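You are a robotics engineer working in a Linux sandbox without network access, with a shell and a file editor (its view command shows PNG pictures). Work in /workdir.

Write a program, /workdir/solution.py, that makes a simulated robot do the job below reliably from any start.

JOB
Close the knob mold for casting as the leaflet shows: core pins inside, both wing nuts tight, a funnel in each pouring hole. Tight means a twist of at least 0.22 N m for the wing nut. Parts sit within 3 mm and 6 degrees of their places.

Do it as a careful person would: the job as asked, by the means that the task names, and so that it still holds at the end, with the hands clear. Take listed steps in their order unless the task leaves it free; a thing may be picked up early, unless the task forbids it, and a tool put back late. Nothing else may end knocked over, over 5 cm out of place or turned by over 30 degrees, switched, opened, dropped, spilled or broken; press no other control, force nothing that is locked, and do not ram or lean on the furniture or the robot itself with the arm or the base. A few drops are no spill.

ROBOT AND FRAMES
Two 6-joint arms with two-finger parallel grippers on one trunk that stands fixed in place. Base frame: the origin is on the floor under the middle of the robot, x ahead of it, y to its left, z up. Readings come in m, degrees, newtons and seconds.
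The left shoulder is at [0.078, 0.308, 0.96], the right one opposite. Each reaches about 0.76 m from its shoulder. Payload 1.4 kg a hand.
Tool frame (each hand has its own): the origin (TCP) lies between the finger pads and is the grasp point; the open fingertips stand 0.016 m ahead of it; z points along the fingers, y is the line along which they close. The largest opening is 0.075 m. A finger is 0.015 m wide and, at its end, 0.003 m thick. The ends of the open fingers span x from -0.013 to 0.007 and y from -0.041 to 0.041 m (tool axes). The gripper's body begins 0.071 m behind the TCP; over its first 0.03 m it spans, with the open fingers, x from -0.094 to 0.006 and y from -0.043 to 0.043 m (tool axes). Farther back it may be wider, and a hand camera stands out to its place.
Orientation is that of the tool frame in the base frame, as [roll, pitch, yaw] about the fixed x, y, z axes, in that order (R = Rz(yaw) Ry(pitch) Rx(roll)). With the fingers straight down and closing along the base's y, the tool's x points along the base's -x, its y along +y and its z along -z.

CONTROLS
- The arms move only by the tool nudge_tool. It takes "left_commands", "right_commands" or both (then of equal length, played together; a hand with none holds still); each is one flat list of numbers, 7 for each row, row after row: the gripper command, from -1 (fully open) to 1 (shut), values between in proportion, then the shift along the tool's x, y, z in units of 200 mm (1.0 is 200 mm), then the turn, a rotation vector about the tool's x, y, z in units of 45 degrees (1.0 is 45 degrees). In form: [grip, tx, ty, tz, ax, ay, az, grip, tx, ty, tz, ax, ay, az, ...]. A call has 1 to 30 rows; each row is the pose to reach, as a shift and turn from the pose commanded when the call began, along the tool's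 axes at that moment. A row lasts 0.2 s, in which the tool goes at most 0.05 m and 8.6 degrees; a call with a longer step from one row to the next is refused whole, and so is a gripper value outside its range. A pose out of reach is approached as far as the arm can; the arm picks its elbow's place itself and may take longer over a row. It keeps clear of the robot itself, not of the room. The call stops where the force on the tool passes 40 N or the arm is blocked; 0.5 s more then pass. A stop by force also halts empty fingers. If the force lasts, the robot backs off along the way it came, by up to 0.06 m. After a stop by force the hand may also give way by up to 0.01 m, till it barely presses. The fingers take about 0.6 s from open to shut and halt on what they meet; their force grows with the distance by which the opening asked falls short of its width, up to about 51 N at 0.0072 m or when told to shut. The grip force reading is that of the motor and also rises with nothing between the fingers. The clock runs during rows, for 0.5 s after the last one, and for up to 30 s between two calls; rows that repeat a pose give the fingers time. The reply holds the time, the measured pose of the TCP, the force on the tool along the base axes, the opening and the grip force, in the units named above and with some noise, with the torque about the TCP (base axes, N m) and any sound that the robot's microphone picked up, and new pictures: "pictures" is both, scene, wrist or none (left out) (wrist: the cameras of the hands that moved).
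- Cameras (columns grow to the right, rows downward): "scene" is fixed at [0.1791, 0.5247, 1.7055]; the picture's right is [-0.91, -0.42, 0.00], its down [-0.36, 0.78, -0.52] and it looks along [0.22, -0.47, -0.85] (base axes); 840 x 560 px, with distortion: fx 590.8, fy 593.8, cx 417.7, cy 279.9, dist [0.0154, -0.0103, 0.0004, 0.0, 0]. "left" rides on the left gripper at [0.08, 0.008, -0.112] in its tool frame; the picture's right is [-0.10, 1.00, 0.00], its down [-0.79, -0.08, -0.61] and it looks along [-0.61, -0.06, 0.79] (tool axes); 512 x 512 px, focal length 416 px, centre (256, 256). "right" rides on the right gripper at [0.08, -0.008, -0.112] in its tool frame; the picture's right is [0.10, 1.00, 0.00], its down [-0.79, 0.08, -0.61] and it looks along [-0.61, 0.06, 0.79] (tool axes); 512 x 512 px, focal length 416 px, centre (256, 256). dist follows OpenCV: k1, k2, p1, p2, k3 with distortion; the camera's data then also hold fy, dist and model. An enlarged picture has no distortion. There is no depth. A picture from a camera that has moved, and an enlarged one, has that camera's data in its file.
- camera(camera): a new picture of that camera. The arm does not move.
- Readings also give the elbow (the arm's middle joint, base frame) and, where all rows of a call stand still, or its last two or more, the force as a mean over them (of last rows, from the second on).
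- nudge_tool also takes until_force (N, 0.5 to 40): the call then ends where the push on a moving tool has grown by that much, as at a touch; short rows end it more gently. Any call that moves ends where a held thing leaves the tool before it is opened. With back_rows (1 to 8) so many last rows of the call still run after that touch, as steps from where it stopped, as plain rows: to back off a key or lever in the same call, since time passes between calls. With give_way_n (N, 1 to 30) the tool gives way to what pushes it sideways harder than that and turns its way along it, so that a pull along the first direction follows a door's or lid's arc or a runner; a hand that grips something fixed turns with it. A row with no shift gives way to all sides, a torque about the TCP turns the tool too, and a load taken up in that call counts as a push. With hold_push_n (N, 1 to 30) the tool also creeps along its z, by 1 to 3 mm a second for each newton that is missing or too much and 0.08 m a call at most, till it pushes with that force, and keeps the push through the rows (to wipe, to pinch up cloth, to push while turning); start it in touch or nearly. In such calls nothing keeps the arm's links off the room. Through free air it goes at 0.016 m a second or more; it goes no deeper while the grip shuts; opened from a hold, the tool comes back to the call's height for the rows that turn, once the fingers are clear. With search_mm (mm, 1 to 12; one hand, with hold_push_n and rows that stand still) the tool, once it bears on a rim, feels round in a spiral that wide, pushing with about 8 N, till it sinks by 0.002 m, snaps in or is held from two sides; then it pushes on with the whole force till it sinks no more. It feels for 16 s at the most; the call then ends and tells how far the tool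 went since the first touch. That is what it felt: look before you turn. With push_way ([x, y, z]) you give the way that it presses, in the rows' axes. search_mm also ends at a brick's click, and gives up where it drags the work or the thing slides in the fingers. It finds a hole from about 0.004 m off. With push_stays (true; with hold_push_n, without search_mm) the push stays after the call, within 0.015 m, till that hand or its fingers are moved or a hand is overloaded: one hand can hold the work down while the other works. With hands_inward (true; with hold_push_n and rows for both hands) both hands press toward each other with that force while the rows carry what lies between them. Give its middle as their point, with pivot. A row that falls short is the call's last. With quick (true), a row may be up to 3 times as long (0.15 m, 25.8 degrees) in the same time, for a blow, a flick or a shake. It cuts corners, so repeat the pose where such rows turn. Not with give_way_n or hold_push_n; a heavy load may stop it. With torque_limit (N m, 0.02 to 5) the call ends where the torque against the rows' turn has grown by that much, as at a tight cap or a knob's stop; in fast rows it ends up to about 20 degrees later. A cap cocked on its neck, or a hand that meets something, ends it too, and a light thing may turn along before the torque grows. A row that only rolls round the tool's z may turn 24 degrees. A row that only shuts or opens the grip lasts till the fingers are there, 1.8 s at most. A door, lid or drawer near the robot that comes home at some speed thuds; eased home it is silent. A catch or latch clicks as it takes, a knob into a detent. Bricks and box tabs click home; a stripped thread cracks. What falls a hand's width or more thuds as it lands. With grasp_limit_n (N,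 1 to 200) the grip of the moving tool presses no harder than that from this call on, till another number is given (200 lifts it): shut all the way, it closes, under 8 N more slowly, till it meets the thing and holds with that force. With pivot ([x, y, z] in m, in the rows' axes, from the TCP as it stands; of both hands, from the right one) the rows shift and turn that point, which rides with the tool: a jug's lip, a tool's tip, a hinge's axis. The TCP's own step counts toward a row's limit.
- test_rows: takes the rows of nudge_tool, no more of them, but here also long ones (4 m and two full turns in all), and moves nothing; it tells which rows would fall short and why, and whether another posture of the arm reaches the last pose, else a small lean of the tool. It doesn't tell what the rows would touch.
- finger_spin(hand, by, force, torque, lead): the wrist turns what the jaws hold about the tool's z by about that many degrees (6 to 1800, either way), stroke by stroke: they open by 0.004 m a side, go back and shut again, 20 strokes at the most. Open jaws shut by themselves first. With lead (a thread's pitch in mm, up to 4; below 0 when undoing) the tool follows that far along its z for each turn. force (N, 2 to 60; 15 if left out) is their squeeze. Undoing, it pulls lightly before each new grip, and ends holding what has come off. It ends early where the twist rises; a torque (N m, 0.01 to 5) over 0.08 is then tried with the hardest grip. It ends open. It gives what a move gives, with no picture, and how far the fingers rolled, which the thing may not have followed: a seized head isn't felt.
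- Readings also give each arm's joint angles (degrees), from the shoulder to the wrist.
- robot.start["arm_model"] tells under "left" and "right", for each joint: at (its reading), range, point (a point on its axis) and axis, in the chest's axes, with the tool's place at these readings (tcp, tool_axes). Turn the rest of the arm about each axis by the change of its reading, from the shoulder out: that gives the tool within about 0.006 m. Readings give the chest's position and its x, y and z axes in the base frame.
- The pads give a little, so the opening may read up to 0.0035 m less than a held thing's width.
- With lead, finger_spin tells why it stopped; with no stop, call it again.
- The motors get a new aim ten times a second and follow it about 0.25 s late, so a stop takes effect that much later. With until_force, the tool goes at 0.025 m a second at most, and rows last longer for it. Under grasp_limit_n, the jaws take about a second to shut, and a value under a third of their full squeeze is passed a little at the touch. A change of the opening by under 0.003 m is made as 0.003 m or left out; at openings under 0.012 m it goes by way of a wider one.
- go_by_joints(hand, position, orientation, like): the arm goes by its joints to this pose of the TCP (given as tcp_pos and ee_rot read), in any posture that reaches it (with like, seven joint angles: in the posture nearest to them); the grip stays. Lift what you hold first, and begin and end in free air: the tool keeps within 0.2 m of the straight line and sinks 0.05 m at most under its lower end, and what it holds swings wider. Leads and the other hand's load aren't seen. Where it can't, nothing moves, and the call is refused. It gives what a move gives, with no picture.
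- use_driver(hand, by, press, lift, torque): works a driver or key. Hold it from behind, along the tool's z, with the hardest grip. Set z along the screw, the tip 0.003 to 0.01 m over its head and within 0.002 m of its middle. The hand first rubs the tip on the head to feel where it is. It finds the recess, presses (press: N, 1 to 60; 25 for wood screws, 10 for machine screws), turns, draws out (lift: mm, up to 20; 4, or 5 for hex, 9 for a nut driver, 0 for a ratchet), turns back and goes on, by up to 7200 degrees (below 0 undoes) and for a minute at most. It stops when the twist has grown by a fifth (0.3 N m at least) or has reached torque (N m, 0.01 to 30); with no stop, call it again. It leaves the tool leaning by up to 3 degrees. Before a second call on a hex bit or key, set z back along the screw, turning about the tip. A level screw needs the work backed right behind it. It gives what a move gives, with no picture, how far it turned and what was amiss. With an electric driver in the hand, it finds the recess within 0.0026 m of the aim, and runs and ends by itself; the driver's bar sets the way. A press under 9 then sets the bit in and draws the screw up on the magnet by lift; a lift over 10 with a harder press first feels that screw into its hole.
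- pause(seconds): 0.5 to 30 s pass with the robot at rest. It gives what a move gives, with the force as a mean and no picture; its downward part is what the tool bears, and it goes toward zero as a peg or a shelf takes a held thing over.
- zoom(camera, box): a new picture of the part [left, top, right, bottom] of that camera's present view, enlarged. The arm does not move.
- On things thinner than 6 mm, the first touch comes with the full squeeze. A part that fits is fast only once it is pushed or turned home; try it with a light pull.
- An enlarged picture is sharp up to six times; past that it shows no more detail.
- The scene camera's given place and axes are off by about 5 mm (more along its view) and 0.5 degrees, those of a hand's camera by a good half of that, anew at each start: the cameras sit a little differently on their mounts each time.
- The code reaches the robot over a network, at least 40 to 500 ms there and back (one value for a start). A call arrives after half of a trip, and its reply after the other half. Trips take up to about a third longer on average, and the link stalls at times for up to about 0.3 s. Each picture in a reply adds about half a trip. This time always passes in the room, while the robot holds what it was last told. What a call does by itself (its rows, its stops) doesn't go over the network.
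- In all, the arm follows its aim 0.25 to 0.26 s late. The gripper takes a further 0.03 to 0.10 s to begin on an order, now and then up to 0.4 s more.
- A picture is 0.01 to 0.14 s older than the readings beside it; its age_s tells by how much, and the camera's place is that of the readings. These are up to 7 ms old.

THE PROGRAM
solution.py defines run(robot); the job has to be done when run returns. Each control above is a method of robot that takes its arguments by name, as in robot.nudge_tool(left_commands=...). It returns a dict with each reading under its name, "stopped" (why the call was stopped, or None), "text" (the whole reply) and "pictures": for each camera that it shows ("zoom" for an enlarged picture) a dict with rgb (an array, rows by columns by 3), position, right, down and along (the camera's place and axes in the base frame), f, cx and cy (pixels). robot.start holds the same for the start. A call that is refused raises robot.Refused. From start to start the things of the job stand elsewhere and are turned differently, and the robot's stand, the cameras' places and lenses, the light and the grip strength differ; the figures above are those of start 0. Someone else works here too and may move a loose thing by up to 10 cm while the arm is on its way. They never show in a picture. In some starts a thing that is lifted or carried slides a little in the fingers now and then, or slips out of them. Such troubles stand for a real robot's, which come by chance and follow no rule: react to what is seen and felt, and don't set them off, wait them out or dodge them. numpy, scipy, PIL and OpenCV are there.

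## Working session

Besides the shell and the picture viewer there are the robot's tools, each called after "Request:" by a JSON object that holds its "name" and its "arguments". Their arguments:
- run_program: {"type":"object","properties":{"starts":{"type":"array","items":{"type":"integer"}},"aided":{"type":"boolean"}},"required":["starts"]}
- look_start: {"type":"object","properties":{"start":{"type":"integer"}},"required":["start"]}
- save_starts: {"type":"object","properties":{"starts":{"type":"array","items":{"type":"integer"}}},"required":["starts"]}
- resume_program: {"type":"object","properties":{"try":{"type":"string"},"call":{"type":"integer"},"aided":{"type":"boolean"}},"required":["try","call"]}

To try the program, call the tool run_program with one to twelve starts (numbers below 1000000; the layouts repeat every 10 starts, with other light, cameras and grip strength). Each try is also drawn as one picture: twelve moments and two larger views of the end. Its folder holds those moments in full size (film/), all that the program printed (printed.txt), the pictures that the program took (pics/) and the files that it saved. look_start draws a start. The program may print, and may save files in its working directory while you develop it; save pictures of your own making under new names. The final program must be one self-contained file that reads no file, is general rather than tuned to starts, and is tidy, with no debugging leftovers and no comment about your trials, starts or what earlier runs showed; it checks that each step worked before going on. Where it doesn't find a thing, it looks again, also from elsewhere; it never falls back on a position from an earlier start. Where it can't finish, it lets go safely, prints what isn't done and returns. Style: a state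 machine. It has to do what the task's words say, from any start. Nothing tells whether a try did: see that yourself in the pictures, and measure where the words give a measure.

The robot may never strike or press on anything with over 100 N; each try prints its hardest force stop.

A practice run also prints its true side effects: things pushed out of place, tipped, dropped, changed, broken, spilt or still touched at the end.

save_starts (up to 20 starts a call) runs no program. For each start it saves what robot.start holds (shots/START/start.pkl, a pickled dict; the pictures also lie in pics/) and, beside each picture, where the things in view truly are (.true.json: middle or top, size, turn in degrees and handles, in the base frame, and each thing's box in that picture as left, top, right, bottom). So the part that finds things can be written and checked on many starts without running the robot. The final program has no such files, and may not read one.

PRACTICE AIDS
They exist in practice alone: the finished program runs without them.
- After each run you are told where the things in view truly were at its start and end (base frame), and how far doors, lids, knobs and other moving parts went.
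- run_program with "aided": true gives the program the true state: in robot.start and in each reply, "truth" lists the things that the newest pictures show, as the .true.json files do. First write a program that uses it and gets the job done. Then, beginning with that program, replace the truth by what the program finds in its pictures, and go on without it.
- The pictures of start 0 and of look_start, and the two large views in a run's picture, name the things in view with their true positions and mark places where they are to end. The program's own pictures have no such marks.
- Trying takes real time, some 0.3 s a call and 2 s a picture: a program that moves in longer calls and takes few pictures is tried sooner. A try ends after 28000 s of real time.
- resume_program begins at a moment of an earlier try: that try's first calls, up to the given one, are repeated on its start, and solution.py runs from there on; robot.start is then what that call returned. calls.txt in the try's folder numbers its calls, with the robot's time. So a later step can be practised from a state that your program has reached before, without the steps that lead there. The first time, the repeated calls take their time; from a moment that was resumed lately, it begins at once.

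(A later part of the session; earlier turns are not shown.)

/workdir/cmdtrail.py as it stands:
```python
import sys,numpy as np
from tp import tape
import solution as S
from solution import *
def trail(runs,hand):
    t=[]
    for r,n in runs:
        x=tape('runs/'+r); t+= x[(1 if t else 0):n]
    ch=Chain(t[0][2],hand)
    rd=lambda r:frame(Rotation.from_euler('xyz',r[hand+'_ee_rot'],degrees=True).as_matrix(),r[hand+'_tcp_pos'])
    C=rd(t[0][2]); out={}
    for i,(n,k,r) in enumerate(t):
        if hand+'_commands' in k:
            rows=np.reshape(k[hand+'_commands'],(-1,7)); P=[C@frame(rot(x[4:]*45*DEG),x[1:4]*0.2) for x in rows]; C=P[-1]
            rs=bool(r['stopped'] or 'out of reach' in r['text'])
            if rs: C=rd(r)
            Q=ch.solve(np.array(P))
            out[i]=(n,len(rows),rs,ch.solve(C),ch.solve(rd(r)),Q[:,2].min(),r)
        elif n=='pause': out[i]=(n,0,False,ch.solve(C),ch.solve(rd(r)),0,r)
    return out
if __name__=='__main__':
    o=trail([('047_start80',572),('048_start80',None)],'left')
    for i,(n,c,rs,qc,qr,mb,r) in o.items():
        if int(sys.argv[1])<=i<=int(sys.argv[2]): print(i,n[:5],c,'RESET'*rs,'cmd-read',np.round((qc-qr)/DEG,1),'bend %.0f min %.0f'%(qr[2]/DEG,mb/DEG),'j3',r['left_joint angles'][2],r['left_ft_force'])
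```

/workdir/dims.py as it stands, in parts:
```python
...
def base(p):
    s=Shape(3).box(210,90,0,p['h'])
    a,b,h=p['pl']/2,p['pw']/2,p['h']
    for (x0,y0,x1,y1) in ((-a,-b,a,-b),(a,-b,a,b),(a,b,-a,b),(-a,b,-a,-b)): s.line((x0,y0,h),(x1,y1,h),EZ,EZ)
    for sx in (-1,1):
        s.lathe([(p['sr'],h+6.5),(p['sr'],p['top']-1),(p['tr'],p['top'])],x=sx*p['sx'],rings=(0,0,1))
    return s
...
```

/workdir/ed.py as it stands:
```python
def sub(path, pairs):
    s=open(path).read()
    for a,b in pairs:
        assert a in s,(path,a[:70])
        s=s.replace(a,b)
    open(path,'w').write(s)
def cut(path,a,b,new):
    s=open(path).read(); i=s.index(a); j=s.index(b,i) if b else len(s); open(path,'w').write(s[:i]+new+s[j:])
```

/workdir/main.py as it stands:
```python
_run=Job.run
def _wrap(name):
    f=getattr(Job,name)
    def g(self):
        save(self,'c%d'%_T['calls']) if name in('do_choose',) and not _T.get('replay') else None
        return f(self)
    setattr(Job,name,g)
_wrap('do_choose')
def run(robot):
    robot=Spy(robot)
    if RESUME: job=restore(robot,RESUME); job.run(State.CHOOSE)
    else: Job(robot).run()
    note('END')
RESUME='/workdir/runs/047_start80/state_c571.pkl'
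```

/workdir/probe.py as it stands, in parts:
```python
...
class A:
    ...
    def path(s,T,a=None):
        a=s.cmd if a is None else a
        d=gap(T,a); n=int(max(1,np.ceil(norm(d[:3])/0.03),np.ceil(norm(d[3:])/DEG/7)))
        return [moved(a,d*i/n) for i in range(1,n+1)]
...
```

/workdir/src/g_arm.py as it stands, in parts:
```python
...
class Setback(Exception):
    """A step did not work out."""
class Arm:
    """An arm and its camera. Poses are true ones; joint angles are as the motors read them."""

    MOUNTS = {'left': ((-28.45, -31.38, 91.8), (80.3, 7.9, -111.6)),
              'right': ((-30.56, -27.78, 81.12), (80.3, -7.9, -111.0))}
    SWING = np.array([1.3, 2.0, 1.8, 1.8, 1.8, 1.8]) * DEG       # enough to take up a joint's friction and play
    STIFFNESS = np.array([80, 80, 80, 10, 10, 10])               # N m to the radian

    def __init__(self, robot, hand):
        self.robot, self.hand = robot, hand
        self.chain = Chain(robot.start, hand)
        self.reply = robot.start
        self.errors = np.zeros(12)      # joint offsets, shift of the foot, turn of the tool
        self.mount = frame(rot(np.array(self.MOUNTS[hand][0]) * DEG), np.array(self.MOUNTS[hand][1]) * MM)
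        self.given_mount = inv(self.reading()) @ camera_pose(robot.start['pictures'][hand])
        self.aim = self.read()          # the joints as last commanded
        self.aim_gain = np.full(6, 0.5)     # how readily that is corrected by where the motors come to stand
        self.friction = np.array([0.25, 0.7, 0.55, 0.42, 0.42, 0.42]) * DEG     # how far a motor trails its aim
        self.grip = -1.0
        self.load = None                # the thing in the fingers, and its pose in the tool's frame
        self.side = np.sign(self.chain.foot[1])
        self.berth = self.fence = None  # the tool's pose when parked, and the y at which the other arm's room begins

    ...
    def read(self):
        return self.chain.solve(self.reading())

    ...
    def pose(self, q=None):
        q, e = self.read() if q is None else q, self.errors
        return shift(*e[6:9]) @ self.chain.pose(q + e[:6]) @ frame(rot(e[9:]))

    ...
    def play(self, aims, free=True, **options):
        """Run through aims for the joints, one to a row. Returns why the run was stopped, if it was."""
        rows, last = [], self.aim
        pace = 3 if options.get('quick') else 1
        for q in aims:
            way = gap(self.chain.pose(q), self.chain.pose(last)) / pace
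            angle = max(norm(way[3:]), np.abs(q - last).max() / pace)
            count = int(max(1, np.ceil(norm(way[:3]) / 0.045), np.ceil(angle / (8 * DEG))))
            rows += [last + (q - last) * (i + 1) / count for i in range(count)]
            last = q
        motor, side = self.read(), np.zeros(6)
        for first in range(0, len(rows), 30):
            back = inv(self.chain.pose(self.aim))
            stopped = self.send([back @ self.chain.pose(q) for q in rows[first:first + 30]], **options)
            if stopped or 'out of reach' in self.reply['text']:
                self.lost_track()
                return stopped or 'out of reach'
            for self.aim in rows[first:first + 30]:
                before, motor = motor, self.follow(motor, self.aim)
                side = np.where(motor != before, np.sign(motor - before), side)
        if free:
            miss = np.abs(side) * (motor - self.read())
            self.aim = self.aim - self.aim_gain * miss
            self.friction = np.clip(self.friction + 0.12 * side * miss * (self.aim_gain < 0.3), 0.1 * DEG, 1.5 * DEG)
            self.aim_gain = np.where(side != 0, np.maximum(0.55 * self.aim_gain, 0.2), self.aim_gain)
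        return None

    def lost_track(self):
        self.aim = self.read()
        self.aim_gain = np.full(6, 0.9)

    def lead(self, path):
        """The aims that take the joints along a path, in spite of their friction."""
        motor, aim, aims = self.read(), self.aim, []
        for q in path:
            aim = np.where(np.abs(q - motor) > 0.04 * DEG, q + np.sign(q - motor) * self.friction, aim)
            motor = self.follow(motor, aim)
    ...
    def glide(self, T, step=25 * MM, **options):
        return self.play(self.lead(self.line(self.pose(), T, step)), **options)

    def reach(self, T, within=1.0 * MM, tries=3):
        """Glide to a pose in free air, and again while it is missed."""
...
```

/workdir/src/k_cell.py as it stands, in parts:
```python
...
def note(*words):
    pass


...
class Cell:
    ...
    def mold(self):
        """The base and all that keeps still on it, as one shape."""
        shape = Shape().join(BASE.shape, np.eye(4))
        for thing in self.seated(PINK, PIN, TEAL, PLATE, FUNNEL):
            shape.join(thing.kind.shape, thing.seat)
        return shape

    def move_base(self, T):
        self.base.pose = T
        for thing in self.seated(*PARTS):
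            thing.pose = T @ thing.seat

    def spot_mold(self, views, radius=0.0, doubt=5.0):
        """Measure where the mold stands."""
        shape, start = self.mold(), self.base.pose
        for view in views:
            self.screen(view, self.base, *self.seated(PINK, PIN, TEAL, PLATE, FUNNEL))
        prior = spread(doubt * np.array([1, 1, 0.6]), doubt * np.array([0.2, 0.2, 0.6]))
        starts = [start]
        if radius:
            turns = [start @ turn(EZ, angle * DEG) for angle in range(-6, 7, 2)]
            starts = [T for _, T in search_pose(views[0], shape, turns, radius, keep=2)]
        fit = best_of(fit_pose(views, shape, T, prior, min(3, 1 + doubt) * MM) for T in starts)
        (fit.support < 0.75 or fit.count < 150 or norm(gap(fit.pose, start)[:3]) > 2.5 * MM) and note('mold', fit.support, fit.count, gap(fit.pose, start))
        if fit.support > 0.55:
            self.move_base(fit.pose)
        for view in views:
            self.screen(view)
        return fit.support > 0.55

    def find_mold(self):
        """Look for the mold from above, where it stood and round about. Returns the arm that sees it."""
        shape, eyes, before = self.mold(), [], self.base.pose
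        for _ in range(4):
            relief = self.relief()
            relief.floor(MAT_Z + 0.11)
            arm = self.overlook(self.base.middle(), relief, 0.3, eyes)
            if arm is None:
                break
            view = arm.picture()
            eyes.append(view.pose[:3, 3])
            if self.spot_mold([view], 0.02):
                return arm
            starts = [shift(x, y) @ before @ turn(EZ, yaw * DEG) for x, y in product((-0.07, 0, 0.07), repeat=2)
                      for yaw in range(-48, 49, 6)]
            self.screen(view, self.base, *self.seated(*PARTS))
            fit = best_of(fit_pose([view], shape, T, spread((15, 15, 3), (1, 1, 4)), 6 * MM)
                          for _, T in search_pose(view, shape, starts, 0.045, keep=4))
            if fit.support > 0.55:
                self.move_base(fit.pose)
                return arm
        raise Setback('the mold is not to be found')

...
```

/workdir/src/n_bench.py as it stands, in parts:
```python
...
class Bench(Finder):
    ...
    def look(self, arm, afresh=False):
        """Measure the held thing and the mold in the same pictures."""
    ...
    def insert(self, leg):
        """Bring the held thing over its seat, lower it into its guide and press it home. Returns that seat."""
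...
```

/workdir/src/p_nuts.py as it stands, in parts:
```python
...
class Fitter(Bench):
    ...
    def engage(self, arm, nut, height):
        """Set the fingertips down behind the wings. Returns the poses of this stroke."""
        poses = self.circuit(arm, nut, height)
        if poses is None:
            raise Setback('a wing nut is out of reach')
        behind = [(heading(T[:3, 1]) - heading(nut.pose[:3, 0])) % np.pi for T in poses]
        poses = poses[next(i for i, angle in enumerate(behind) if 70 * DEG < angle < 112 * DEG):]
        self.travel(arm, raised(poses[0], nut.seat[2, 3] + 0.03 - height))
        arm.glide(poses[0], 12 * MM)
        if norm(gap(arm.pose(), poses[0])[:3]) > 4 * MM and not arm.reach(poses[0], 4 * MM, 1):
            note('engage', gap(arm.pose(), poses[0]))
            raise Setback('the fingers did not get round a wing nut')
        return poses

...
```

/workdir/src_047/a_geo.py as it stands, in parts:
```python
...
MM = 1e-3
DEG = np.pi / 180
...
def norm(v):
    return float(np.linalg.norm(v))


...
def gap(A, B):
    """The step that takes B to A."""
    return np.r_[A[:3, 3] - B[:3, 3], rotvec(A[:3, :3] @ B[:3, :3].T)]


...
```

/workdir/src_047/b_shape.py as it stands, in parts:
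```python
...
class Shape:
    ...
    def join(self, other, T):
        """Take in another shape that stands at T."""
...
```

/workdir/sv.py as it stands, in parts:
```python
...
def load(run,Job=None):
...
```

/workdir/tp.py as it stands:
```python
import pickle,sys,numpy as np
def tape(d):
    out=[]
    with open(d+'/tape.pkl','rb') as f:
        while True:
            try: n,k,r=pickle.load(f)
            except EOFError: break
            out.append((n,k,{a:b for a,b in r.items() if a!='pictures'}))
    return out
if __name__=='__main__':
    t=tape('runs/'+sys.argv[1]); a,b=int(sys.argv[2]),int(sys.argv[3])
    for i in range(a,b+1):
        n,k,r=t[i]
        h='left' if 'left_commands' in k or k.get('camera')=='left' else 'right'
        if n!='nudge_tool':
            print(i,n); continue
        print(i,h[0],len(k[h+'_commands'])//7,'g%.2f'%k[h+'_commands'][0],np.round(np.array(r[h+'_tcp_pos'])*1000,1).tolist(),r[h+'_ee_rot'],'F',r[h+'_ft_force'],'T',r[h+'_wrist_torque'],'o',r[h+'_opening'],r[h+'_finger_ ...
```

```bash
cd /workdir && grep -E "\] mold 0\.[0-4]" runs/047_*/log.txt runs/046_*/log.txt | cut -c6-120 | head -50; grep -c unrest runs/047_*/log.txt runs/048_*/log.txt
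```

```text
047_start80/log.txt:[1170 2068s] mold 0.47 108 [14.2 -4.6 1. 0.1 -0.1 -2.1]
047_start80/log.txt:[1179 2086s] mold 0.278 425 [-16.3 -2.4 -1.2 -0.7 -0.7 -1.6]
047_start80/log.txt:[1181 2091s] mold 0.33 331 [-8.9 -9.8 -0.6 -0.1 -1.8 -2.5]
047_start80/log.txt:[1187 2104s] mold 0.233 536 [-11.7 -12.8 -0.7 -0.3 -0.1 -7.3]
047_start80/log.txt:[1189 2112s] mold 0.4 724 [3.8 3.6 -2.5 -0.4 -1.2 1.2]
047_start80/log.txt:[1193 2118s] mold 0.367 480 [6.7 0.7 -0.3 -0.1 -1.8 0.7]
047_start80/log.txt:[1197 2125s] mold 0.365 466 [3. 10.8 -2.1 -0.2 0.7 -0.3]
047_start81/log.txt:[303 644s] mold 0.342 810 [-16. 6.9 -1.6 0.9 0.3 -6.1]
047_start82/log.txt:[205 512s] mold 0.179 745 [-0.7 4.4 -1.1 0.1 0.6 -6.5]
047_start82/log.txt:[216 526s] mold 0.291 968 [14.4 -0.2 1.3 -0.7 0.2 6.4]
047_start85/log.txt:[207 538s] mold 0.472 1018 [0.2 0.8 1.5 0. -0.3 0.4]
047_start85/log.txt:[210 541s] mold 0.288 972 [-0.8 1.5 2.2 0.3 -0.4 -0.6]
047_start85/log.txt:[213 546s] mold 0.348 1015 [2.1 3.1 2.6 0. -0.6 0.5]
047_start85/log.txt:[216 550s] mold 0.313 1168 [1.5 3.9 0.7 -0.4 -0.7 0.5]
047_start85/log.txt:[218 555s] mold 0.468 776 [1.5 1.5 2.2 0.1 -0.8 0.3]
047_start89/log.txt:[194 537s] mold 0.46 285 [0.6 1.1 0.5 0. -0.1 -0. ]
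047_start89/log.txt:[270 664s] mold 0.302 1092 [-0.1 0.7 1.6 -0.2 0.4 0.2]
047_start89/log.txt:[273 672s] mold 0.352 1108 [5.3 -0.3 -0.9 -0.9 1.5 -2.1]
047_start89/log.txt:[276 677s] mold 0.221 1165 [6. 3.5 -0. 0.1 -0.3 -3.1]
046_start70/log.txt:[125 294s] mold 0.285 193 [-0.2 -0.4 0.2 -0.1 0. -0.3]
046_start70/log.txt:[150 330s] mold 0.434 189 [0.4 0.5 0.9 -0. -0.3 -0.6]
046_start70/log.txt:[463 880s] mold 0.207 685 [-0.7 0.4 -0.1 -0.1 0. -0.3]
046_start72/log.txt:[206 405s] mold 0.466 204 [0.7 -0.1 -0.1 0.1 -0.1 0. ]
046_start72/log.txt:[231 443s] mold 0.436 198 [0.5 -0.2 -0.1 0.2 -0.2 0. ]
046_start72/log.txt:[256 479s] mold 0.394 194 [0.8 -0.9 0.1 0. -0.3 0.1]
046_start72/log.txt:[281 515s] mold 0.381 187 [0.9 -1.5 -0.3 0.1 -0.2 -0. ]
046_start72/log.txt:[331 594s] mold 0.487 295 [0.1 -1.1 0.1 -0.2 0. -0.1]
046_start75/log.txt:[415 935s] mold 0.384 762 [17.8 4.4 0.4 1.4 -1.9 0.9]
046_start75/log.txt:[417 942s] mold 0.405 760 [2.3 -0.5 4.2 0.1 -0.5 0.2]
046_start75/log.txt:[421 960s] mold 0.479 913 [-0.6 1.3 0.3 0.5 1.9 0.1]
046_start75/log.txt:[575 1293s] mold 0.459 867 [-2.8 7.9 3.4 -0.7 1.4 -0.3]
046_start75/log.txt:[586 1338s] mold 0.478 695 [-2.4 -3.9 -0.8 -1. -0.1 0.1]
046_start77/log.txt:[278 648s] mold 0.497 1067 [-0.7 1.3 0.8 0.4 0.2 -0. ]
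046_start78/log.txt:[222 450s] mold 0.439 870 [0. 0.3 -0.2 -0. -0.1 -0.2]
046_start78/log.txt:[259 512s] mold 0.459 876 [10.9 8.3 -0. 0.6 -0.6 -0.2]
046_start79/log.txt:[83 199s] mold 0.47 270 [0.3 -0.2 -0. -0. -0.1 0.3]
runs/047_start80/log.txt:26
runs/047_start81/log.txt:2
runs/047_start82/log.txt:1
runs/047_start83/log.txt:0
runs/047_start84/log.txt:1
runs/047_start85/log.txt:5
runs/047_start86/log.txt:0
runs/047_start87/log.txt:0
runs/047_start88/log.txt:0
runs/047_start89/log.txt:8
runs/048_start80/log.txt:46
```

```bash
cd /workdir && sed -n '/^def strain/,/^class /p' src/i_plan.py; cat > t.py <<'EOF'
from cmdtrail import *
import pickle,re
np.set_printoptions(precision=1,suppress=True,linewidth=200)
R=[]
for s in range(80,90):
  t=tape('runs/047_start%d'%s)
  un={int(m) for m in re.findall(r'\[(\d+) \d+s\] unrest',open('runs/047_start%d/log.txt'%s).read())}
  for h in ('left','right'):
    o=trail([('047_start%d'%s,None)],h)
    for i,(n,c,rs,qc,qr,mb,r) in o.items():
        if n=='pause' or rs or i+1>=len(t) or t[i+1][0] not in('camera','zoom') or t[i+1][1]['camera']!=h: continue
        R.append([s,mb/DEG,qc[2]/DEG,(i+1) in un,np.abs(qc-qr).max()/DEG])
R=np.array(R)
for a in (0,30,32,34,35,36,37,38,40,42,45,50):
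    b={0:30,30:32,32:34,38:40,40:42,42:45,45:50,50:200}.get(a,a+1)
    m=(R[:,1]>=a)&(R[:,1]<b); print(a,b,m.sum(),'unrest',R[m,3].sum(),'of start80',(m&(R[:,0]==80)).sum(),R[m&(R[:,0]==80),3].sum(),'miss med/p90',np.percentile(R[m,4],[50,90]) if m.any() else '')
EOF
python3 t.py
```

```text
def strain(arm, poses, opening, rise=25 * MM):
    """A cost for working at each pose of the tool and up to a rise above it, infinite where the arm can't."""
    room = np.minimum(arm.room(poses, opening), arm.chain.room(arm.joints(raised(poses, rise))) + 2 * DEG) / DEG
    lean = np.arccos(np.clip(-poses[..., 2, 2], -1, 1)) / DEG
    return np.where(room < 3, np.inf, np.maximum(14 - room, 0) ** 2 / 40 + (lean / 35) ** 2)


class Station:
0 30 0 unrest 0.0 of start80 0 0.0 miss med/p90 
30 32 0 unrest 0.0 of start80 0 0.0 miss med/p90 
32 34 0 unrest 0.0 of start80 0 0.0 miss med/p90 
34 35 39 unrest 5.0 of start80 8 5.0 miss med/p90 [1.5 3.4]
35 36 52 unrest 5.0 of start80 12 5.0 miss med/p90 [1.5 3. ]
36 37 28 unrest 3.0 of start80 15 3.0 miss med/p90 [1.7 2.8]
37 38 12 unrest 4.0 of start80 4 4.0 miss med/p90 [2.5 4.8]
38 40 24 unrest 2.0 of start80 11 2.0 miss med/p90 [1.8 5.5]
40 42 29 unrest 1.0 of start80 9 1.0 miss med/p90 [1.2 2.7]
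42 45 53 unrest 0.0 of start80 16 0.0 miss med/p90 [1.1 1.9]
45 50 124 unrest 0.0 of start80 20 0.0 miss med/p90 [1.  2.1]
50 200 1512 unrest 1.0 of start80 104 0.0 miss med/p90 [0.9 1.7]
```

```bash
cd /workdir && grep -hE "(left|right) mount" runs/047_*/log.txt | sed -E 's/.*(left|right) mount [0-9.]+ \[[^]]*\] /\1 /' | cut -c1-50 | paste - -; cat > t.py <<'EOF'
from cmdtrail import *
np.set_printoptions(precision=1,suppress=True,linewidth=200)
o=trail([('047_start80',572),('048_start80',None)],'left')
ks=list(o)
for a,b in zip(ks,ks[1:]):
    if o[b][0]=='pause' and b>571 and b<900: print(a,'min %.0f cmd %.0f'%(o[a][5]/DEG,o[a][3][2]/DEG),'d',(o[a][3]-o[a][4])/DEG,'after',(o[b][3]-o[b][4])/DEG)
EOF
python3 t.py | head -20
```

```text
left [0.0, 0.4, 0.5, 6.2, 0.8, -0.6] [-0. 0. -2.1 	right [1.5, 0.5, 0.7, -0.2, -0.4, -3.5] [-2.3 2.8 
left [0.0, 0.1, 0.2, -0.7, 1.8, 1.9] [-0. 0. 0.9 0	right [1.6, 0.1, -0.2, -3.3, 1.4, -4.0] [-1.3 1.1 
left [-0.0, 0.0, 0.2, -2.1, -0.7, -2.1] [-0. 0. 2.	right [-0.9, 0.0, 1.0, 0.1, 0.6, -4.3] [0.9 1.9 1.
left [-0.0, -0.3, 0.6, -1.9, 0.8, -0.4] [-0. 0. 0.	right [-0.2, 0.0, 0.5, 1.5, 3.8, -2.9] [0.7 4.3 -1
left [0.0, -0.1, 0.8, 0.4, -0.6, 0.8] [-0. 0. 0.6 	right [0.2, -0.1, 0.4, -0.6, 0.7, 1.5] [-0.8 1.3 -
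left [-0.0, -0.1, 1.1, 2.0, -0.0, -2.8] [-0. -0. -	right [1.4, -0.4, 1.1, -1.2, 2.7, -0.4] [-1.6 3.3 
left [-0.0, -0.2, -0.0, -1.7, 0.6, -2.8] [-0. 0. -	right [-0.3, 0.5, -0.1, -0.6, 0.5, -1.7] [0.4 1.7 
left [0.0, -0.5, 1.4, 4.3, 1.7, -2.9] [0. -0. -4. 	right [1.9, -0.0, 0.8, -2.0, 1.3, 0.5] [-2.4 2.6 1
left [-0.0, -0.6, 0.2, -0.6, -1.2, -1.3] [0. -0. -	right [-0.3, 0.4, 0.2, -0.3, 0.3, -0.7] [-0.5 2. 0
left [-0.0, 0.0, 1.6, 2.5, 0.7, -1.7] [0. -0. 2. 0	right [0.4, 0.3, 0.2, 0.6, -0.6, 0.7] [-1.1 2. 0.4
585 min 35 cmd 47 d [ 0.2 -1.7  1.  -0.7 -0.3 -0.1] after [ 0.2 -1.7  1.  -0.7 -0.3 -0.1]
590 min 37 cmd 44 d [-0.3 -1.4  0.5 -0.9  0.4 -0.1] after [-0.3 -1.6  0.8 -0.6  0.4 -0. ]
599 min 42 cmd 42 d [-0.   1.2 -2.1  1.6 -0.4  0.3] after [ 0.   1.1 -1.6  1.5 -0.3  0.3]
611 min 35 cmd 35 d [-0.2 -0.9 -0.3 -1.   0.2  0.1] after [-0.2 -1.1  0.4 -0.6  0.2  0. ]
616 min 36 cmd 41 d [-0.3 -1.4  0.4 -0.9 -0.3  0.4] after [-0.2 -1.5  0.6 -0.7 -0.3  0.4]
625 min 40 cmd 40 d [-0.2  0.9 -1.1  3.9 -0.2  0.2] after [-0.1  0.8 -1.   3.8 -0.1  0.2]
630 min 35 cmd 43 d [ 0.2 -1.8  2.  -1.6  0.2  0.3] after [ 0.2 -1.7  1.6 -1.5  0.2  0.3]
639 min 35 cmd 36 d [-0.2 -0.8 -0.2 -0.4 -0.4  0.2] after [-0.2 -0.6 -0.3 -0.1 -0.5  0.2]
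644 min 36 cmd 46 d [-0.3 -0.8  0.5 -0.7 -0.1  0.3] after [-0.3 -0.6  0.1 -0.3 -0.1  0.2]
653 min 44 cmd 44 d [-0.1  0.1  0.8  0.2  0.2  0.3] after [-0.1  0.1  0.7  0.3  0.2  0.3]
658 min 36 cmd 44 d [ 0.3 -0.  -0.8  0.3  0.2  0.5] after [ 0.3 -0.  -1.1  0.4  0.3  0.5]
666 min 35 cmd 35 d [-0.  -0.8 -1.9  0.6  0.2  0.1] after [ 0.  -0.6 -1.9  0.6  0.3  0.1]
678 min 42 cmd 42 d [-0.   1.7 -2.3  2.1  0.2  0.2] after [-0.   1.5 -1.6  2.   0.1  0.2]
683 min 35 cmd 43 d [ 0.2 -2.7  1.8 -1.4  0.2  0.3] after [ 0.2 -1.3  0.6 -0.9  0.1  0.3]
692 min 37 cmd 79 d [-0.3 -0.9  1.5 -0.7 -0.7 -0.2] after [-0.3 -0.8  0.8 -0.5 -0.6 -0.3]
699 min 35 cmd 47 d [ 0.  -1.8  1.2 -0.3 -0.  -0.4] after [ 0.  -1.8  0.7 -0.3 -0.  -0.4]
711 min 43 cmd 43 d [-0.1  0.8 -1.7  1.1  0.1  0.2] after [-0.1  0.8 -1.2  1.1  0.1  0.2]
716 min 35 cmd 43 d [ 0.2 -1.9  2.3 -1.5  0.1  0.2] after [ 0.2 -1.9  2.  -1.6  0.1  0.2]
725 min 35 cmd 35 d [-0.1  0.1 -0.  -0.1  0.1  0.3] after [-0.1  0.2  0.2 -0.2  0.1  0.2]
737 min 38 cmd 38 d [ 0.   1.1 -1.   5.4  0.1  0.3] after [-0.   1.  -1.   5.3  0.1  0.3]
```

```bash
cd /workdir && cat > t.py <<'EOF'
import pickle,glob,numpy as np
R=pickle.load(open('trail.pkl','rb'))
E={}
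for s in range(80,90):
    st=pickle.load(open(sorted(glob.glob('runs/047_start%d/state_c*.pkl'%s))[0],'rb'))
    E[s,1],E[s,0]=[np.degrees(a['errors'][:6]) for a in st['arms']]
e=np.array([E[int(r[0]),int(r[1])] for r in R])
hi=R[:,15]>0.80
for j,name,edges in ((3,'J4',[70,74,77,79,80,81,82,83,84,85,86,88,92]),(5,'J6',[100,104,107,110,112,114,116,120]),(2,'J3',[30,36,38,40,42,45,50])):
  for lab,v in (('read',abs(R[:,3+j])),('true',abs(R[:,3+j]+e[:,j]))):
    print(name,lab,' | '.join('%d: n%d %.1f/%.1f'%(a,m.sum(),np.median(R[m,9+j]*np.sign(R[m,3+j])),np.percentile(R[m,9+j]*np.sign(R[m,3+j]),90)) for a,b in zip(edges,edges[1:]) for m in [hi&(v>=a)&(v<b)] if m.any()))
EOF
python3 t.py
```

```text
J4 read 70: n586 0.1/0.9 | 74: n251 0.3/0.9 | 77: n45 0.0/0.7 | 79: n26 0.4/0.7 | 80: n12 0.5/2.8 | 81: n12 0.4/0.8 | 82: n9 0.5/3.9 | 83: n6 0.0/0.9 | 84: n62 -0.1/1.6 | 85: n4 1.1/2.7 | 86: n8 2.1/3.1 | 88: n2 0.4/1.1
J4 true 70: n733 0.3/1.2 | 74: n154 0.3/2.9 | 77: n59 0.1/0.7 | 79: n14 0.1/0.6 | 80: n11 0.6/3.1 | 81: n10 0.7/1.8 | 82: n24 0.4/2.3 | 83: n27 -0.6/1.0 | 84: n17 0.0/4.4 | 85: n11 1.5/3.2 | 86: n12 0.6/2.0 | 88: n1 10.7/10.7
J6 read 100: n535 0.3/0.7 | 104: n72 0.4/0.7 | 107: n21 0.4/0.7 | 110: n4 0.3/0.4 | 112: n6 0.4/0.6
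J6 true 100: n582 0.4/0.8 | 104: n84 0.3/0.7 | 107: n22 0.4/0.7 | 110: n3 0.6/0.8
J3 read 30: n68 -0.6/2.7 | 36: n23 -1.1/1.6 | 38: n18 -0.4/1.5 | 40: n45 -0.2/1.5 | 42: n102 0.0/1.7 | 45: n423 -0.0/1.7
J3 true 30: n59 -0.6/2.6 | 36: n30 -0.9/1.7 | 38: n17 -0.4/2.5 | 40: n43 -0.5/1.3 | 42: n93 -0.0/1.7 | 45: n366 -0.0/1.6
```

```bash
cd /workdir && cat > /tmp/e3.py <<'EOF'
import sys; sys.path.insert(0,'/workdir')
from ed import *
cut('src/g_arm.py','        if free:\n','    def lost_track','''        if free:
            self.adapt(side, np.abs(side) * (motor - self.read()))
        return None

    def adapt(self, side, miss):
        """Correct aim and friction by how far the motors, having come from these sides, stand from where they should."""
        steady = self.aim_gain < 0.3
        if (steady & (np.abs(miss) > 2 * DEG)).any():       # that is believed only if it comes again
            self.aim_gain[:] = 0.6
            return
        self.aim = self.aim - self.aim_gain * miss
        change = 0.12 * side * np.clip(miss, -0.5 * DEG, 0.5 * DEG) * steady
        self.friction = np.clip(self.friction + change, 0.6 * self.FRICTION, 1.35 * self.FRICTION)
        self.aim_gain = np.where(side != 0, np.maximum(0.55 * self.aim_gain, 0.2), self.aim_gain)

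''')
sub('src/g_arm.py',[
("    STIFFNESS = ","    FRICTION = np.array([0.22, 0.8, 0.52, 0.41, 0.41, 0.36]) * DEG       # how far a motor trails its aim\n    STIFFNESS = "),
("        self.friction = np.array([0.25, 0.7, 0.55, 0.42, 0.42, 0.42]) * DEG     # how far a motor trails its aim\n","        self.friction = self.FRICTION\n"),
])
sub('src/p_nuts.py',[
("""        arm.glide(poses[0], 12 * MM)
        if norm(gap(arm.pose(), poses[0])[:3]) > 4 * MM and not arm.reach(poses[0], 4 * MM, 1):
            note('engage', gap(arm.pose(), poses[0]))
            raise Setback('the fingers did not get round a wing nut')
""","""        arm.reach(poses[0], 4 * MM, 2)
        if norm(gap(arm.pose(), poses[0])[:3]) > 7 * MM:
            note('engage', gap(arm.pose(), poses[0]))
            raise Setback('the fingers did not get round a wing nut')
"""),
])
sub('src/k_cell.py',[
('''round about. Returns the arm that sees it."""
        shape, eyes, before = self.mold(), [], self.base.pose
        for _ in range(4):''','''round about; a new place takes a second look.
        Returns the arm that sees it."""
        shape, eyes, before = self.mold(), [], self.base.pose
        for _ in range(6):'''),
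("""            if fit.support > 0.55:
                self.move_base(fit.pose)
                return arm
        raise""","""            self.move_base(fit.pose if fit.support > 0.55 else before)
        raise"""),
])
EOF
python3 /tmp/e3.py && sed -i "s#^RESUME=.*#RESUME=None#" main.py && ./mk.sh main.py; grep -c . /tmp/tplan.out; grep -oE "(FAIL|NONE|STUCK).{0,40}" /tmp/tplan.out
```

```text
10
```

Request:
{"name": "run_program", "arguments": {"starts": [90,91,92,93,94,95,96,97,98,99], "aided": true}}

```text
start 90: the program ran to its end; ended at 2150 s after 1001 calls; force stops 0; side effects: none; picture: runs/049_start90/film.png
truly, at the start (base frame, m): pink mold half middle [0.387, -0.032, 0.765], turned -30.0 degrees; teal mold half middle [0.666, 0.273, 0.765], turned 137.0 degrees; clamp plate middle [0.635, -0.155, 0.766], turned -90.0 degrees; core pin middle [0.377, 0.13, 0.766], turned -135.0 degrees; small funnel middle [0.414, -0.204, 0.773], turned 139.0 degrees; core pin middle [0.623, 0.017, 0.766], turned -171.0 degrees; small funnel middle [0.368, -0.277, 0.762], turned 20.0 degrees; wing nut middle [0.401, 0.058, 0.759], turned 171.0 degrees; wing nut middle [0.572, 0.176, 0.759], turned 177.0 degrees; clamp base middle [0.525, 0.035, 0.795], turned -90.0 degrees; mold project board middle [0.535, 0.035, 0.755], turned -90.0 degrees
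truly, at the end (base frame, m): pink mold half middle [0.525, 0.036, 0.78], turned -94.0 degrees; teal mold half middle [0.525, 0.036, 0.804], turned 86.0 degrees; clamp plate middle [0.525, 0.037, 0.823], turned -94.0 degrees; small funnel middle [0.524, 0.013, 0.833], turned -148.0 degrees; core pin middle [0.524, 0.012, 0.789], turned -143.0 degrees; small funnel middle [0.527, 0.061, 0.833], turned 79.0 degrees; wing nut middle [0.531, 0.117, 0.839], turned 83.0 degrees; wing nut middle [0.52, -0.046, 0.839], turned -92.0 degrees
The mold is closed: core pins inside, both wing nuts tight, a funnel in each pouring hole.

start 91: the program ran to its end; ended at 2420 s after 1061 calls; force stops 1, the hardest at 40 N; side effects: none; picture: runs/049_start91/film.png
truly, at the start (base frame, m): pink mold half middle [0.404, 0.001, 0.765], turned 25.0 degrees; teal mold half middle [0.665, 0.045, 0.765], turned -144.0 degrees; clamp plate middle [0.635, -0.155, 0.766], turned -90.0 degrees; core pin middle [0.643, 0.129, 0.766], turned 164.0 degrees; small funnel middle [0.363, -0.295, 0.762], turned 123.0 degrees; core pin middle [0.56, 0.239, 0.766], turned -106.0 degrees; wing nut middle [0.402, -0.235, 0.759], turned -90.0 degrees; wing nut middle [0.384, 0.092, 0.759], turned -4.0 degrees; clamp base middle [0.525, 0.035, 0.795], turned -90.0 degrees; mold project board middle [0.535, 0.035, 0.755], turned -90.0 degrees
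truly, at the end (base frame, m): pink mold half middle [0.505, 0.024, 0.781], turned -98.0 degrees; teal mold half middle [0.506, 0.023, 0.804], turned 82.0 degrees; clamp plate middle [0.506, 0.023, 0.823], turned -99.0 degrees; small funnel middle [0.502, 0.0, 0.833], turned -125.0 degrees; core pin middle [0.509, 0.047, 0.789], turned -42.0 degrees; small funnel middle [0.51, 0.047, 0.833], turned 16.0 degrees; wing nut middle [0.518, 0.104, 0.84], turned -98.0 degrees; wing nut middle [0.494, -0.058, 0.839], turned 39.0 degrees
The mold is closed: core pins inside, both wing nuts tight, a funnel in each pouring hole.

start 92: the program ran to its end; ended at 1557 s after 752 calls; force stops 0; side effects: none; picture: runs/049_start92/film.png
truly, at the start (base frame, m): pink mold half middle [0.411, 0.344, 0.765], turned 24.0 degrees; teal mold half middle [0.641, 0.076, 0.765], turned -86.0 degrees; clamp plate middle [0.635, -0.105, 0.766], turned -90.0 degrees; core pin middle [0.507, 0.29, 0.766], turned -55.0 degrees; small funnel middle [0.363, 0.1, 0.762], turned 158.0 degrees; core pin middle [0.383, -0.014, 0.766], turned -57.0 degrees; small funnel middle [0.568, -0.176, 0.773], turned -63.0 degrees; wing nut middle [0.389, -0.072, 0.759], turned -121.0 degrees; wing nut middle [0.38, -0.139, 0.759], turned -114.0 degrees; clamp base middle [0.525, 0.085, 0.795], turned -90.0 degrees; mold project board middle [0.535, 0.085, 0.755], turned -90.0 degrees
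truly, at the end (base frame, m): pink mold half middle [0.524, 0.087, 0.78], turned -91.0 degrees; teal mold half middle [0.524, 0.087, 0.804], turned -91.0 degrees; clamp plate middle [0.524, 0.087, 0.823], turned -91.0 degrees; core pin middle [0.524, 0.063, 0.789], turned 19.0 degrees; small funnel middle [0.525, 0.111, 0.833], turned 21.0 degrees; small funnel middle [0.523, 0.063, 0.833], turned -16.0 degrees; wing nut middle [0.522, 0.004, 0.839], turned -151.0 degrees; wing nut middle [0.525, 0.168, 0.839], turned -144.0 degrees
The mold is closed: core pins inside, both wing nuts tight, a funnel in each pouring hole.

start 93: the program ran to its end; ended at 1636 s after 836 calls; force stops 0; side effects: none; picture: runs/049_start93/film.png
truly, at the start (base frame, m): pink mold half middle [0.308, 0.387, 0.765], turned -128.0 degrees; teal mold half middle [0.496, 0.318, 0.765], turned 50.0 degrees; clamp plate middle [0.535, -0.105, 0.766], turned -90.0 degrees; core pin middle [0.315, 0.077, 0.766], turned -64.0 degrees; small funnel middle [0.472, -0.176, 0.773], turned 168.0 degrees; core pin middle [0.309, 0.018, 0.766], turned 14.0 degrees; small funnel middle [0.332, -0.265, 0.752], turned -27.0 degrees; wing nut middle [0.323, 0.154, 0.759], turned -154.0 degrees; wing nut middle [0.61, 0.069, 0.751], turned -59.0 degrees; clamp base middle [0.425, 0.085, 0.795], turned -90.0 degrees; mold project board middle [0.435, 0.085, 0.755], turned -90.0 degrees
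truly, at the end (base frame, m): pink mold half middle [0.428, 0.086, 0.78], turned 85.0 degrees; teal mold half middle [0.428, 0.087, 0.804], turned -95.0 degrees; clamp plate middle [0.428, 0.087, 0.823], turned -95.0 degrees; core pin middle [0.43, 0.111, 0.789], turned -157.0 degrees; small funnel middle [0.426, 0.064, 0.833], turned -156.0 degrees; core pin middle [0.426, 0.063, 0.789], turned 96.0 degrees; small funnel middle [0.43, 0.111, 0.833], turned 160.0 degrees; wing nut middle [0.436, 0.168, 0.839], turned -154.0 degrees; green t-shirt middle [0.615, -0.424, 0.775], its own corners (two of the hem, then the upper outer ends) [[0.572, -0.424, 0.745], [0.615, -0.44, 0.745], [0.664, -0.504, 0.745], [0.604, -0.318, 0.747]], the middle of its top edge [0.666, -0.399, 0.745], 20% lying open; shirt basket middle [0.62, -0.42, 0.765], turned -90.0 degrees
The mold is closed: core pins inside, both wing nuts tight, a funnel in each pouring hole.

start 94: the program ran to its end; ended at 1797 s after 792 calls; force stops 0; side effects: none; picture: runs/049_start94/film.png
truly, at the start (base frame, m): pink mold half middle [0.508, 0.24, 0.765], turned 98.0 degrees; teal mold half middle [0.631, 0.214, 0.765], turned -88.0 degrees; clamp plate middle [0.585, -0.155, 0.766], turned -90.0 degrees; core pin middle [0.557, 0.33, 0.766], turned 19.0 degrees; small funnel middle [0.38, -0.288, 0.773], turned -21.0 degrees; core pin middle [0.419, 0.311, 0.766], turned -153.0 degrees; small funnel middle [0.394, -0.028, 0.773], turned -61.0 degrees; wing nut middle [0.344, 0.047, 0.759], turned 87.0 degrees; wing nut middle [0.57, 0.003, 0.759], turned -41.0 degrees; clamp base middle [0.475, 0.035, 0.795], turned -90.0 degrees; mold project board middle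 [0.485, 0.035, 0.755], turned -90.0 degrees
truly, at the end (base frame, m): pink mold half middle [0.474, 0.035, 0.78], turned 87.0 degrees; teal mold half middle [0.473, 0.035, 0.804], turned -92.0 degrees; clamp plate middle [0.474, 0.036, 0.823], turned -93.0 degrees; core pin middle [0.472, 0.01, 0.789], turned 92.0 degrees; small funnel middle [0.472, 0.011, 0.833], turned 156.0 degrees; core pin middle [0.475, 0.058, 0.789], turned 174.0 degrees; small funnel middle [0.474, 0.059, 0.833], turned 161.0 degrees; wing nut middle [0.477, 0.117, 0.839], turned -75.0 degrees
The mold is closed: core pins inside, both wing nuts tight, a funnel in each pouring hole.

start 95: the program ran to its end; ended at 2319 s after 836 calls; force stops 0; side effects: none; picture: runs/049_start95/film.png
truly, at the start (base frame, m): pink mold half middle [0.388, 0.114, 0.765], turned 0.0 degrees; teal mold half middle [0.455, 0.315, 0.765], turned -128.0 degrees; clamp plate middle [0.635, -0.155, 0.766], turned -90.0 degrees; core pin middle [0.396, -0.068, 0.766], turned 50.0 degrees; small funnel middle [0.394, -0.245, 0.773], turned -17.0 degrees; core pin middle [0.406, -0.031, 0.766], turned -24.0 degrees; small funnel middle [0.439, 0.032, 0.773], turned -125.0 degrees; wing nut middle [0.648, -0.023, 0.759], turned 28.0 degrees; wing nut middle [0.365, 0.029, 0.751], turned -24.0 degrees; clamp base middle [0.525, 0.035, 0.795], turned -90.0 degrees; mold project board middle [0.535, 0.035, 0.755], turned -90.0 degrees
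truly, at the end (base frame, m): pink mold half middle [0.523, 0.034, 0.78], turned -95.0 degrees; teal mold half middle [0.523, 0.034, 0.804], turned 86.0 degrees; clamp plate middle [0.523, 0.035, 0.823], turned -95.0 degrees; small funnel middle [0.521, 0.01, 0.833], turned -26.0 degrees; small funnel middle [0.525, 0.058, 0.833], turned -156.0 degrees; wing nut middle [0.516, -0.048, 0.839], turned 86.0 degrees; wing nut middle [0.529, 0.116, 0.839], turned -82.0 degrees
The mold is closed: core pins inside, both wing nuts tight, a funnel in each pouring hole.

start 96: the program ran to its end; ended at 1397 s after 642 calls; force stops 0; side effects: none; picture: runs/049_start96/film.png
truly, at the start (base frame, m): pink mold half middle [0.458, 0.388, 0.765], turned 126.0 degrees; teal mold half middle [0.573, 0.245, 0.765], turned 73.0 degrees; clamp plate middle [0.535, -0.005, 0.766], turned -90.0 degrees; core pin middle [0.53, 0.483, 0.766], turned 121.0 degrees; small funnel middle [0.444, -0.063, 0.773], turned 97.0 degrees; core pin middle [0.454, 0.501, 0.766], turned 146.0 degrees; small funnel middle [0.41, -0.135, 0.773], turned -102.0 degrees; wing nut middle [0.329, 0.154, 0.759], turned -79.0 degrees; wing nut middle [0.267, 0.209, 0.75], turned 25.0 degrees; clamp base middle [0.425, 0.185, 0.795], turned -90.0 degrees; mold project board middle [0.435, 0.185, 0.755], turned -90.0 degrees
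truly, at the end (base frame, m): pink mold half middle [0.425, 0.185, 0.78], turned 86.0 degrees; teal mold half middle [0.425, 0.186, 0.804], turned 86.0 degrees; clamp plate middle [0.425, 0.185, 0.823], turned -95.0 degrees; core pin middle [0.424, 0.162, 0.789], turned -62.0 degrees; small funnel middle [0.423, 0.161, 0.833], turned -12.0 degrees; core pin middle [0.427, 0.209, 0.789], turned 108.0 degrees; small funnel middle [0.427, 0.209, 0.833], turned -167.0 degrees; wing nut middle [0.419, 0.103, 0.839], turned 69.0 degrees; wing nut middle [0.431, 0.267, 0.839], turned -60.0 degrees; clamp base middle [0.425, 0.185, 0.795], turned -94.0 degrees; green t-shirt middle [0.615, -0.324, 0.775], its own corners (two of the hem, then the upper outer ends) [[0.572, -0.324, 0.745], [0.615, -0.34, 0.745], [0.664, -0.404, 0.745], [0.604, -0.218, 0.747]], the middle of its top edge [0.666, -0.299, 0.745], 20% lying open; mold project board middle [0.435, 0.185, 0.755], turned -90.0 degrees; shirt basket middle [0.62, -0.32, 0.765], turned -90.0 degrees
The mold is closed: core pins inside, both wing nuts tight, a funnel in each pouring hole.

start 97: the program ran to its end; ended at 1575 s after 762 calls; force stops 0; side effects: none; picture: runs/049_start97/film.png
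truly, at the start (base frame, m): pink mold half middle [0.245, 0.315, 0.765], turned 51.0 degrees; teal mold half middle [0.507, 0.372, 0.765], turned -13.0 degrees; clamp plate middle [0.485, -0.105, 0.766], turned -90.0 degrees; core pin middle [0.417, 0.311, 0.766], turned -25.0 degrees; small funnel middle [0.387, -0.221, 0.773], turned -106.0 degrees; core pin middle [0.242, 0.13, 0.766], turned -57.0 degrees; small funnel middle [0.216, 0.028, 0.762], turned 160.0 degrees; wing nut middle [0.304, -0.131, 0.759], turned -162.0 degrees; wing nut middle [0.271, 0.084, 0.759], turned -11.0 degrees; clamp base middle [0.375, 0.085, 0.795], turned -90.0 degrees; mold project board middle [0.385, 0.085, 0.755], turned -90.0 degrees; mold leaflet middle [0.691, -0.016, 0.873], turned -82.0 degrees
truly, at the end (base frame, m): pink mold half middle [0.374, 0.086, 0.78], turned -91.0 degrees; teal mold half middle [0.374, 0.086, 0.804], turned -91.0 degrees; clamp plate middle [0.374, 0.087, 0.823], turned -91.0 degrees; core pin middle [0.374, 0.11, 0.789], turned -4.0 degrees; small funnel middle [0.374, 0.062, 0.833], turned -166.0 degrees; core pin middle [0.373, 0.062, 0.789], turned -26.0 degrees; small funnel middle [0.375, 0.111, 0.833], turned -123.0 degrees; wing nut middle [0.373, 0.004, 0.839], turned 29.0 degrees; wing nut middle [0.375, 0.168, 0.839], turned 107.0 degrees; green t-shirt middle [0.565, -0.424, 0.775], its own corners (two of the hem, then the upper outer ends) [[0.522, -0.424, 0.745], [0.565, -0.44, 0.745], [0.614, -0.504, 0.745], [0.554, -0.318, 0.747]], the middle of its top edge [0.616, -0.399, 0.745], 20% lying open; purple t-shirt middle [0.574, 0.594, 0.775], its own corners (two of the hem, then the upper outer ends) [[0.618, 0.594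, 0.745], [0.575, 0.61, 0.745], [0.526, 0.674, 0.745], [0.585, 0.488, 0.747]], the middle of its top edge [0.524, 0.57, 0.745], 20% lying open; shirt basket middle [0.57, -0.42, 0.765], turned -90.0 degrees; shirt basket middle [0.57, 0.59, 0.765], turned -90.0 degrees; clamp base middle [0.374, 0.086, 0.795], turned -91.0 degrees; mold project board middle [0.385, 0.085, 0.755], turned -90.0 degrees
The mold is closed: core pins inside, both wing nuts tight, a funnel in each pouring hole.

start 98: the program ran to its end; ended at 1736 s after 840 calls; force stops 1, the hardest at 40 N; side effects: none; picture: runs/049_start98/film.png
truly, at the start (base frame, m): pink mold half middle [0.284, 0.476, 0.765], turned -120.0 degrees; teal mold half middle [0.425, 0.409, 0.765], turned 177.0 degrees; clamp plate middle [0.485, -0.005, 0.766], turned -90.0 degrees; core pin middle [0.574, 0.347, 0.746], turned 89.0 degrees; small funnel middle [0.552, 0.012, 0.762], turned 79.0 degrees; core pin middle [0.467, 0.223, 0.766], turned -44.0 degrees; small funnel middle [0.553, -0.075, 0.762], turned -5.0 degrees; wing nut middle [0.336, 0.002, 0.759], turned 61.0 degrees; wing nut middle [0.419, -0.05, 0.759], turned -9.0 degrees; clamp base middle [0.375, 0.185, 0.795], turned -90.0 degrees; mold project board middle [0.385, 0.185, 0.755], turned -90.0 degrees; green t-shirt middle [0.565, -0.324, 0.775], its own corners (two of the hem, then the upper outer ends) [[0.522, -0.324, 0.745], [0.565, -0.34, 0.745], [0.614, -0.404, 0.745], [0.554, -0.218, 0.747]], the middle of its top edge [0.616, -0.299, 0.745], 20% lying open; shirt basket middle [0.57, -0.32, 0.765], turned -90.0 degrees; mold leaflet middle [0.693, 0.238, 0.873], turned -91.0 degrees
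truly, at the end (base frame, m): pink mold half middle [0.381, 0.184, 0.78], turned 75.0 degrees; teal mold half middle [0.381, 0.184, 0.804], turned 75.0 degrees; clamp plate middle [0.381, 0.184, 0.823], turned -106.0 degrees; core pin middle [0.374, 0.161, 0.789], turned 125.0 degrees; small funnel middle [0.374, 0.16, 0.833], turned 48.0 degrees; core pin middle [0.387, 0.207, 0.789], turned 117.0 degrees; small funnel middle [0.388, 0.207, 0.833], turned 55.0 degrees; wing nut middle [0.358, 0.105, 0.839], turned 38.0 degrees; wing nut middle [0.402, 0.263, 0.839], turned -70.0 degrees; green t-shirt middle [0.565, -0.324, 0.775], its own corners (two of the hem, then the upper outer ends) [[0.522, -0.324, 0.745], [0.565, -0.34, 0.745], [0.614, -0.404, 0.745], [0.554, -0.218, 0.747]], the middle of its top edge [0.616, -0.299, 0.745], 20% lying open; clamp base middle [0.38, 0.184, 0.795], turned -105.0 degrees; shirt basket middle [0.57, -0.32, 0.765], turned -90.0 degrees; mold project board middle [0.385, 0.185, 0.755], turned -90.0 degrees
The mold is closed: core pins inside, both wing nuts tight, a funnel in each pouring hole.

start 99: the program ran to its end; ended at 1701 s after 752 calls; force stops 0; side effects: none; picture: runs/049_start99/film.png
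truly, at the start (base frame, m): pink mold half middle [0.416, 0.362, 0.765], turned -178.0 degrees; teal mold half middle [0.568, 0.155, 0.765], turned 90.0 degrees; clamp plate middle [0.535, -0.155, 0.766], turned -90.0 degrees; core pin middle [0.504, -0.031, 0.766], turned 89.0 degrees; small funnel middle [0.385, -0.13, 0.773], turned -165.0 degrees; core pin middle [0.507, 0.148, 0.766], turned -50.0 degrees; small funnel middle [0.249, -0.256, 0.752], turned 93.0 degrees; wing nut middle [0.437, -0.122, 0.759], turned -98.0 degrees; wing nut middle [0.341, 0.007, 0.759], turned 31.0 degrees; clamp base middle [0.425, 0.035, 0.795], turned -90.0 degrees; mold project board middle [0.435, 0.035, 0.755], turned -90.0 degrees; mold leaflet middle [0.721, 0.12, 0.873], turned -92.0 degrees
truly, at the end (base frame, m): pink mold half middle [0.422, 0.037, 0.78], turned 76.0 degrees; teal mold half middle [0.422, 0.037, 0.804], turned -104.0 degrees; clamp plate middle [0.422, 0.038, 0.823], turned -104.0 degrees; core pin middle [0.427, 0.06, 0.789], turned 88.0 degrees; small funnel middle [0.416, 0.015, 0.833], turned 136.0 degrees; core pin middle [0.416, 0.014, 0.789], turned -48.0 degrees; small funnel middle [0.428, 0.06, 0.833], turned -150.0 degrees; wing nut middle [0.401, -0.043, 0.839], turned 77.0 degrees; wing nut middle [0.442, 0.116, 0.839], turned -122.0 degrees; green t-shirt middle [0.615, -0.474, 0.775], its own corners (two of the hem, then the upper outer ends) [[0.572, -0.474, 0.745], [0.615, -0.49, 0.745], [0.664, -0.554, 0.745], [0.604, -0.368, 0.747]], the middle of its top edge [0.665, -0.449, 0.745], 20% lying open; purple t-shirt middle [0.625, 0.544, 0.775], its own corners (two of the hem, then the upper outer ends) [[0.668, 0.544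, 0.745], [0.625, 0.56, 0.745], [0.576, 0.624, 0.745], [0.636, 0.438, 0.747]], the middle of its top edge [0.575, 0.519, 0.745], 20% lying open; shirt basket middle [0.62, 0.54, 0.765], turned -90.0 degrees; shirt basket middle [0.62, -0.47, 0.765], turned -90.0 degrees
The mold is closed: core pins inside, both wing nuts tight, a funnel in each pouring hole.
```

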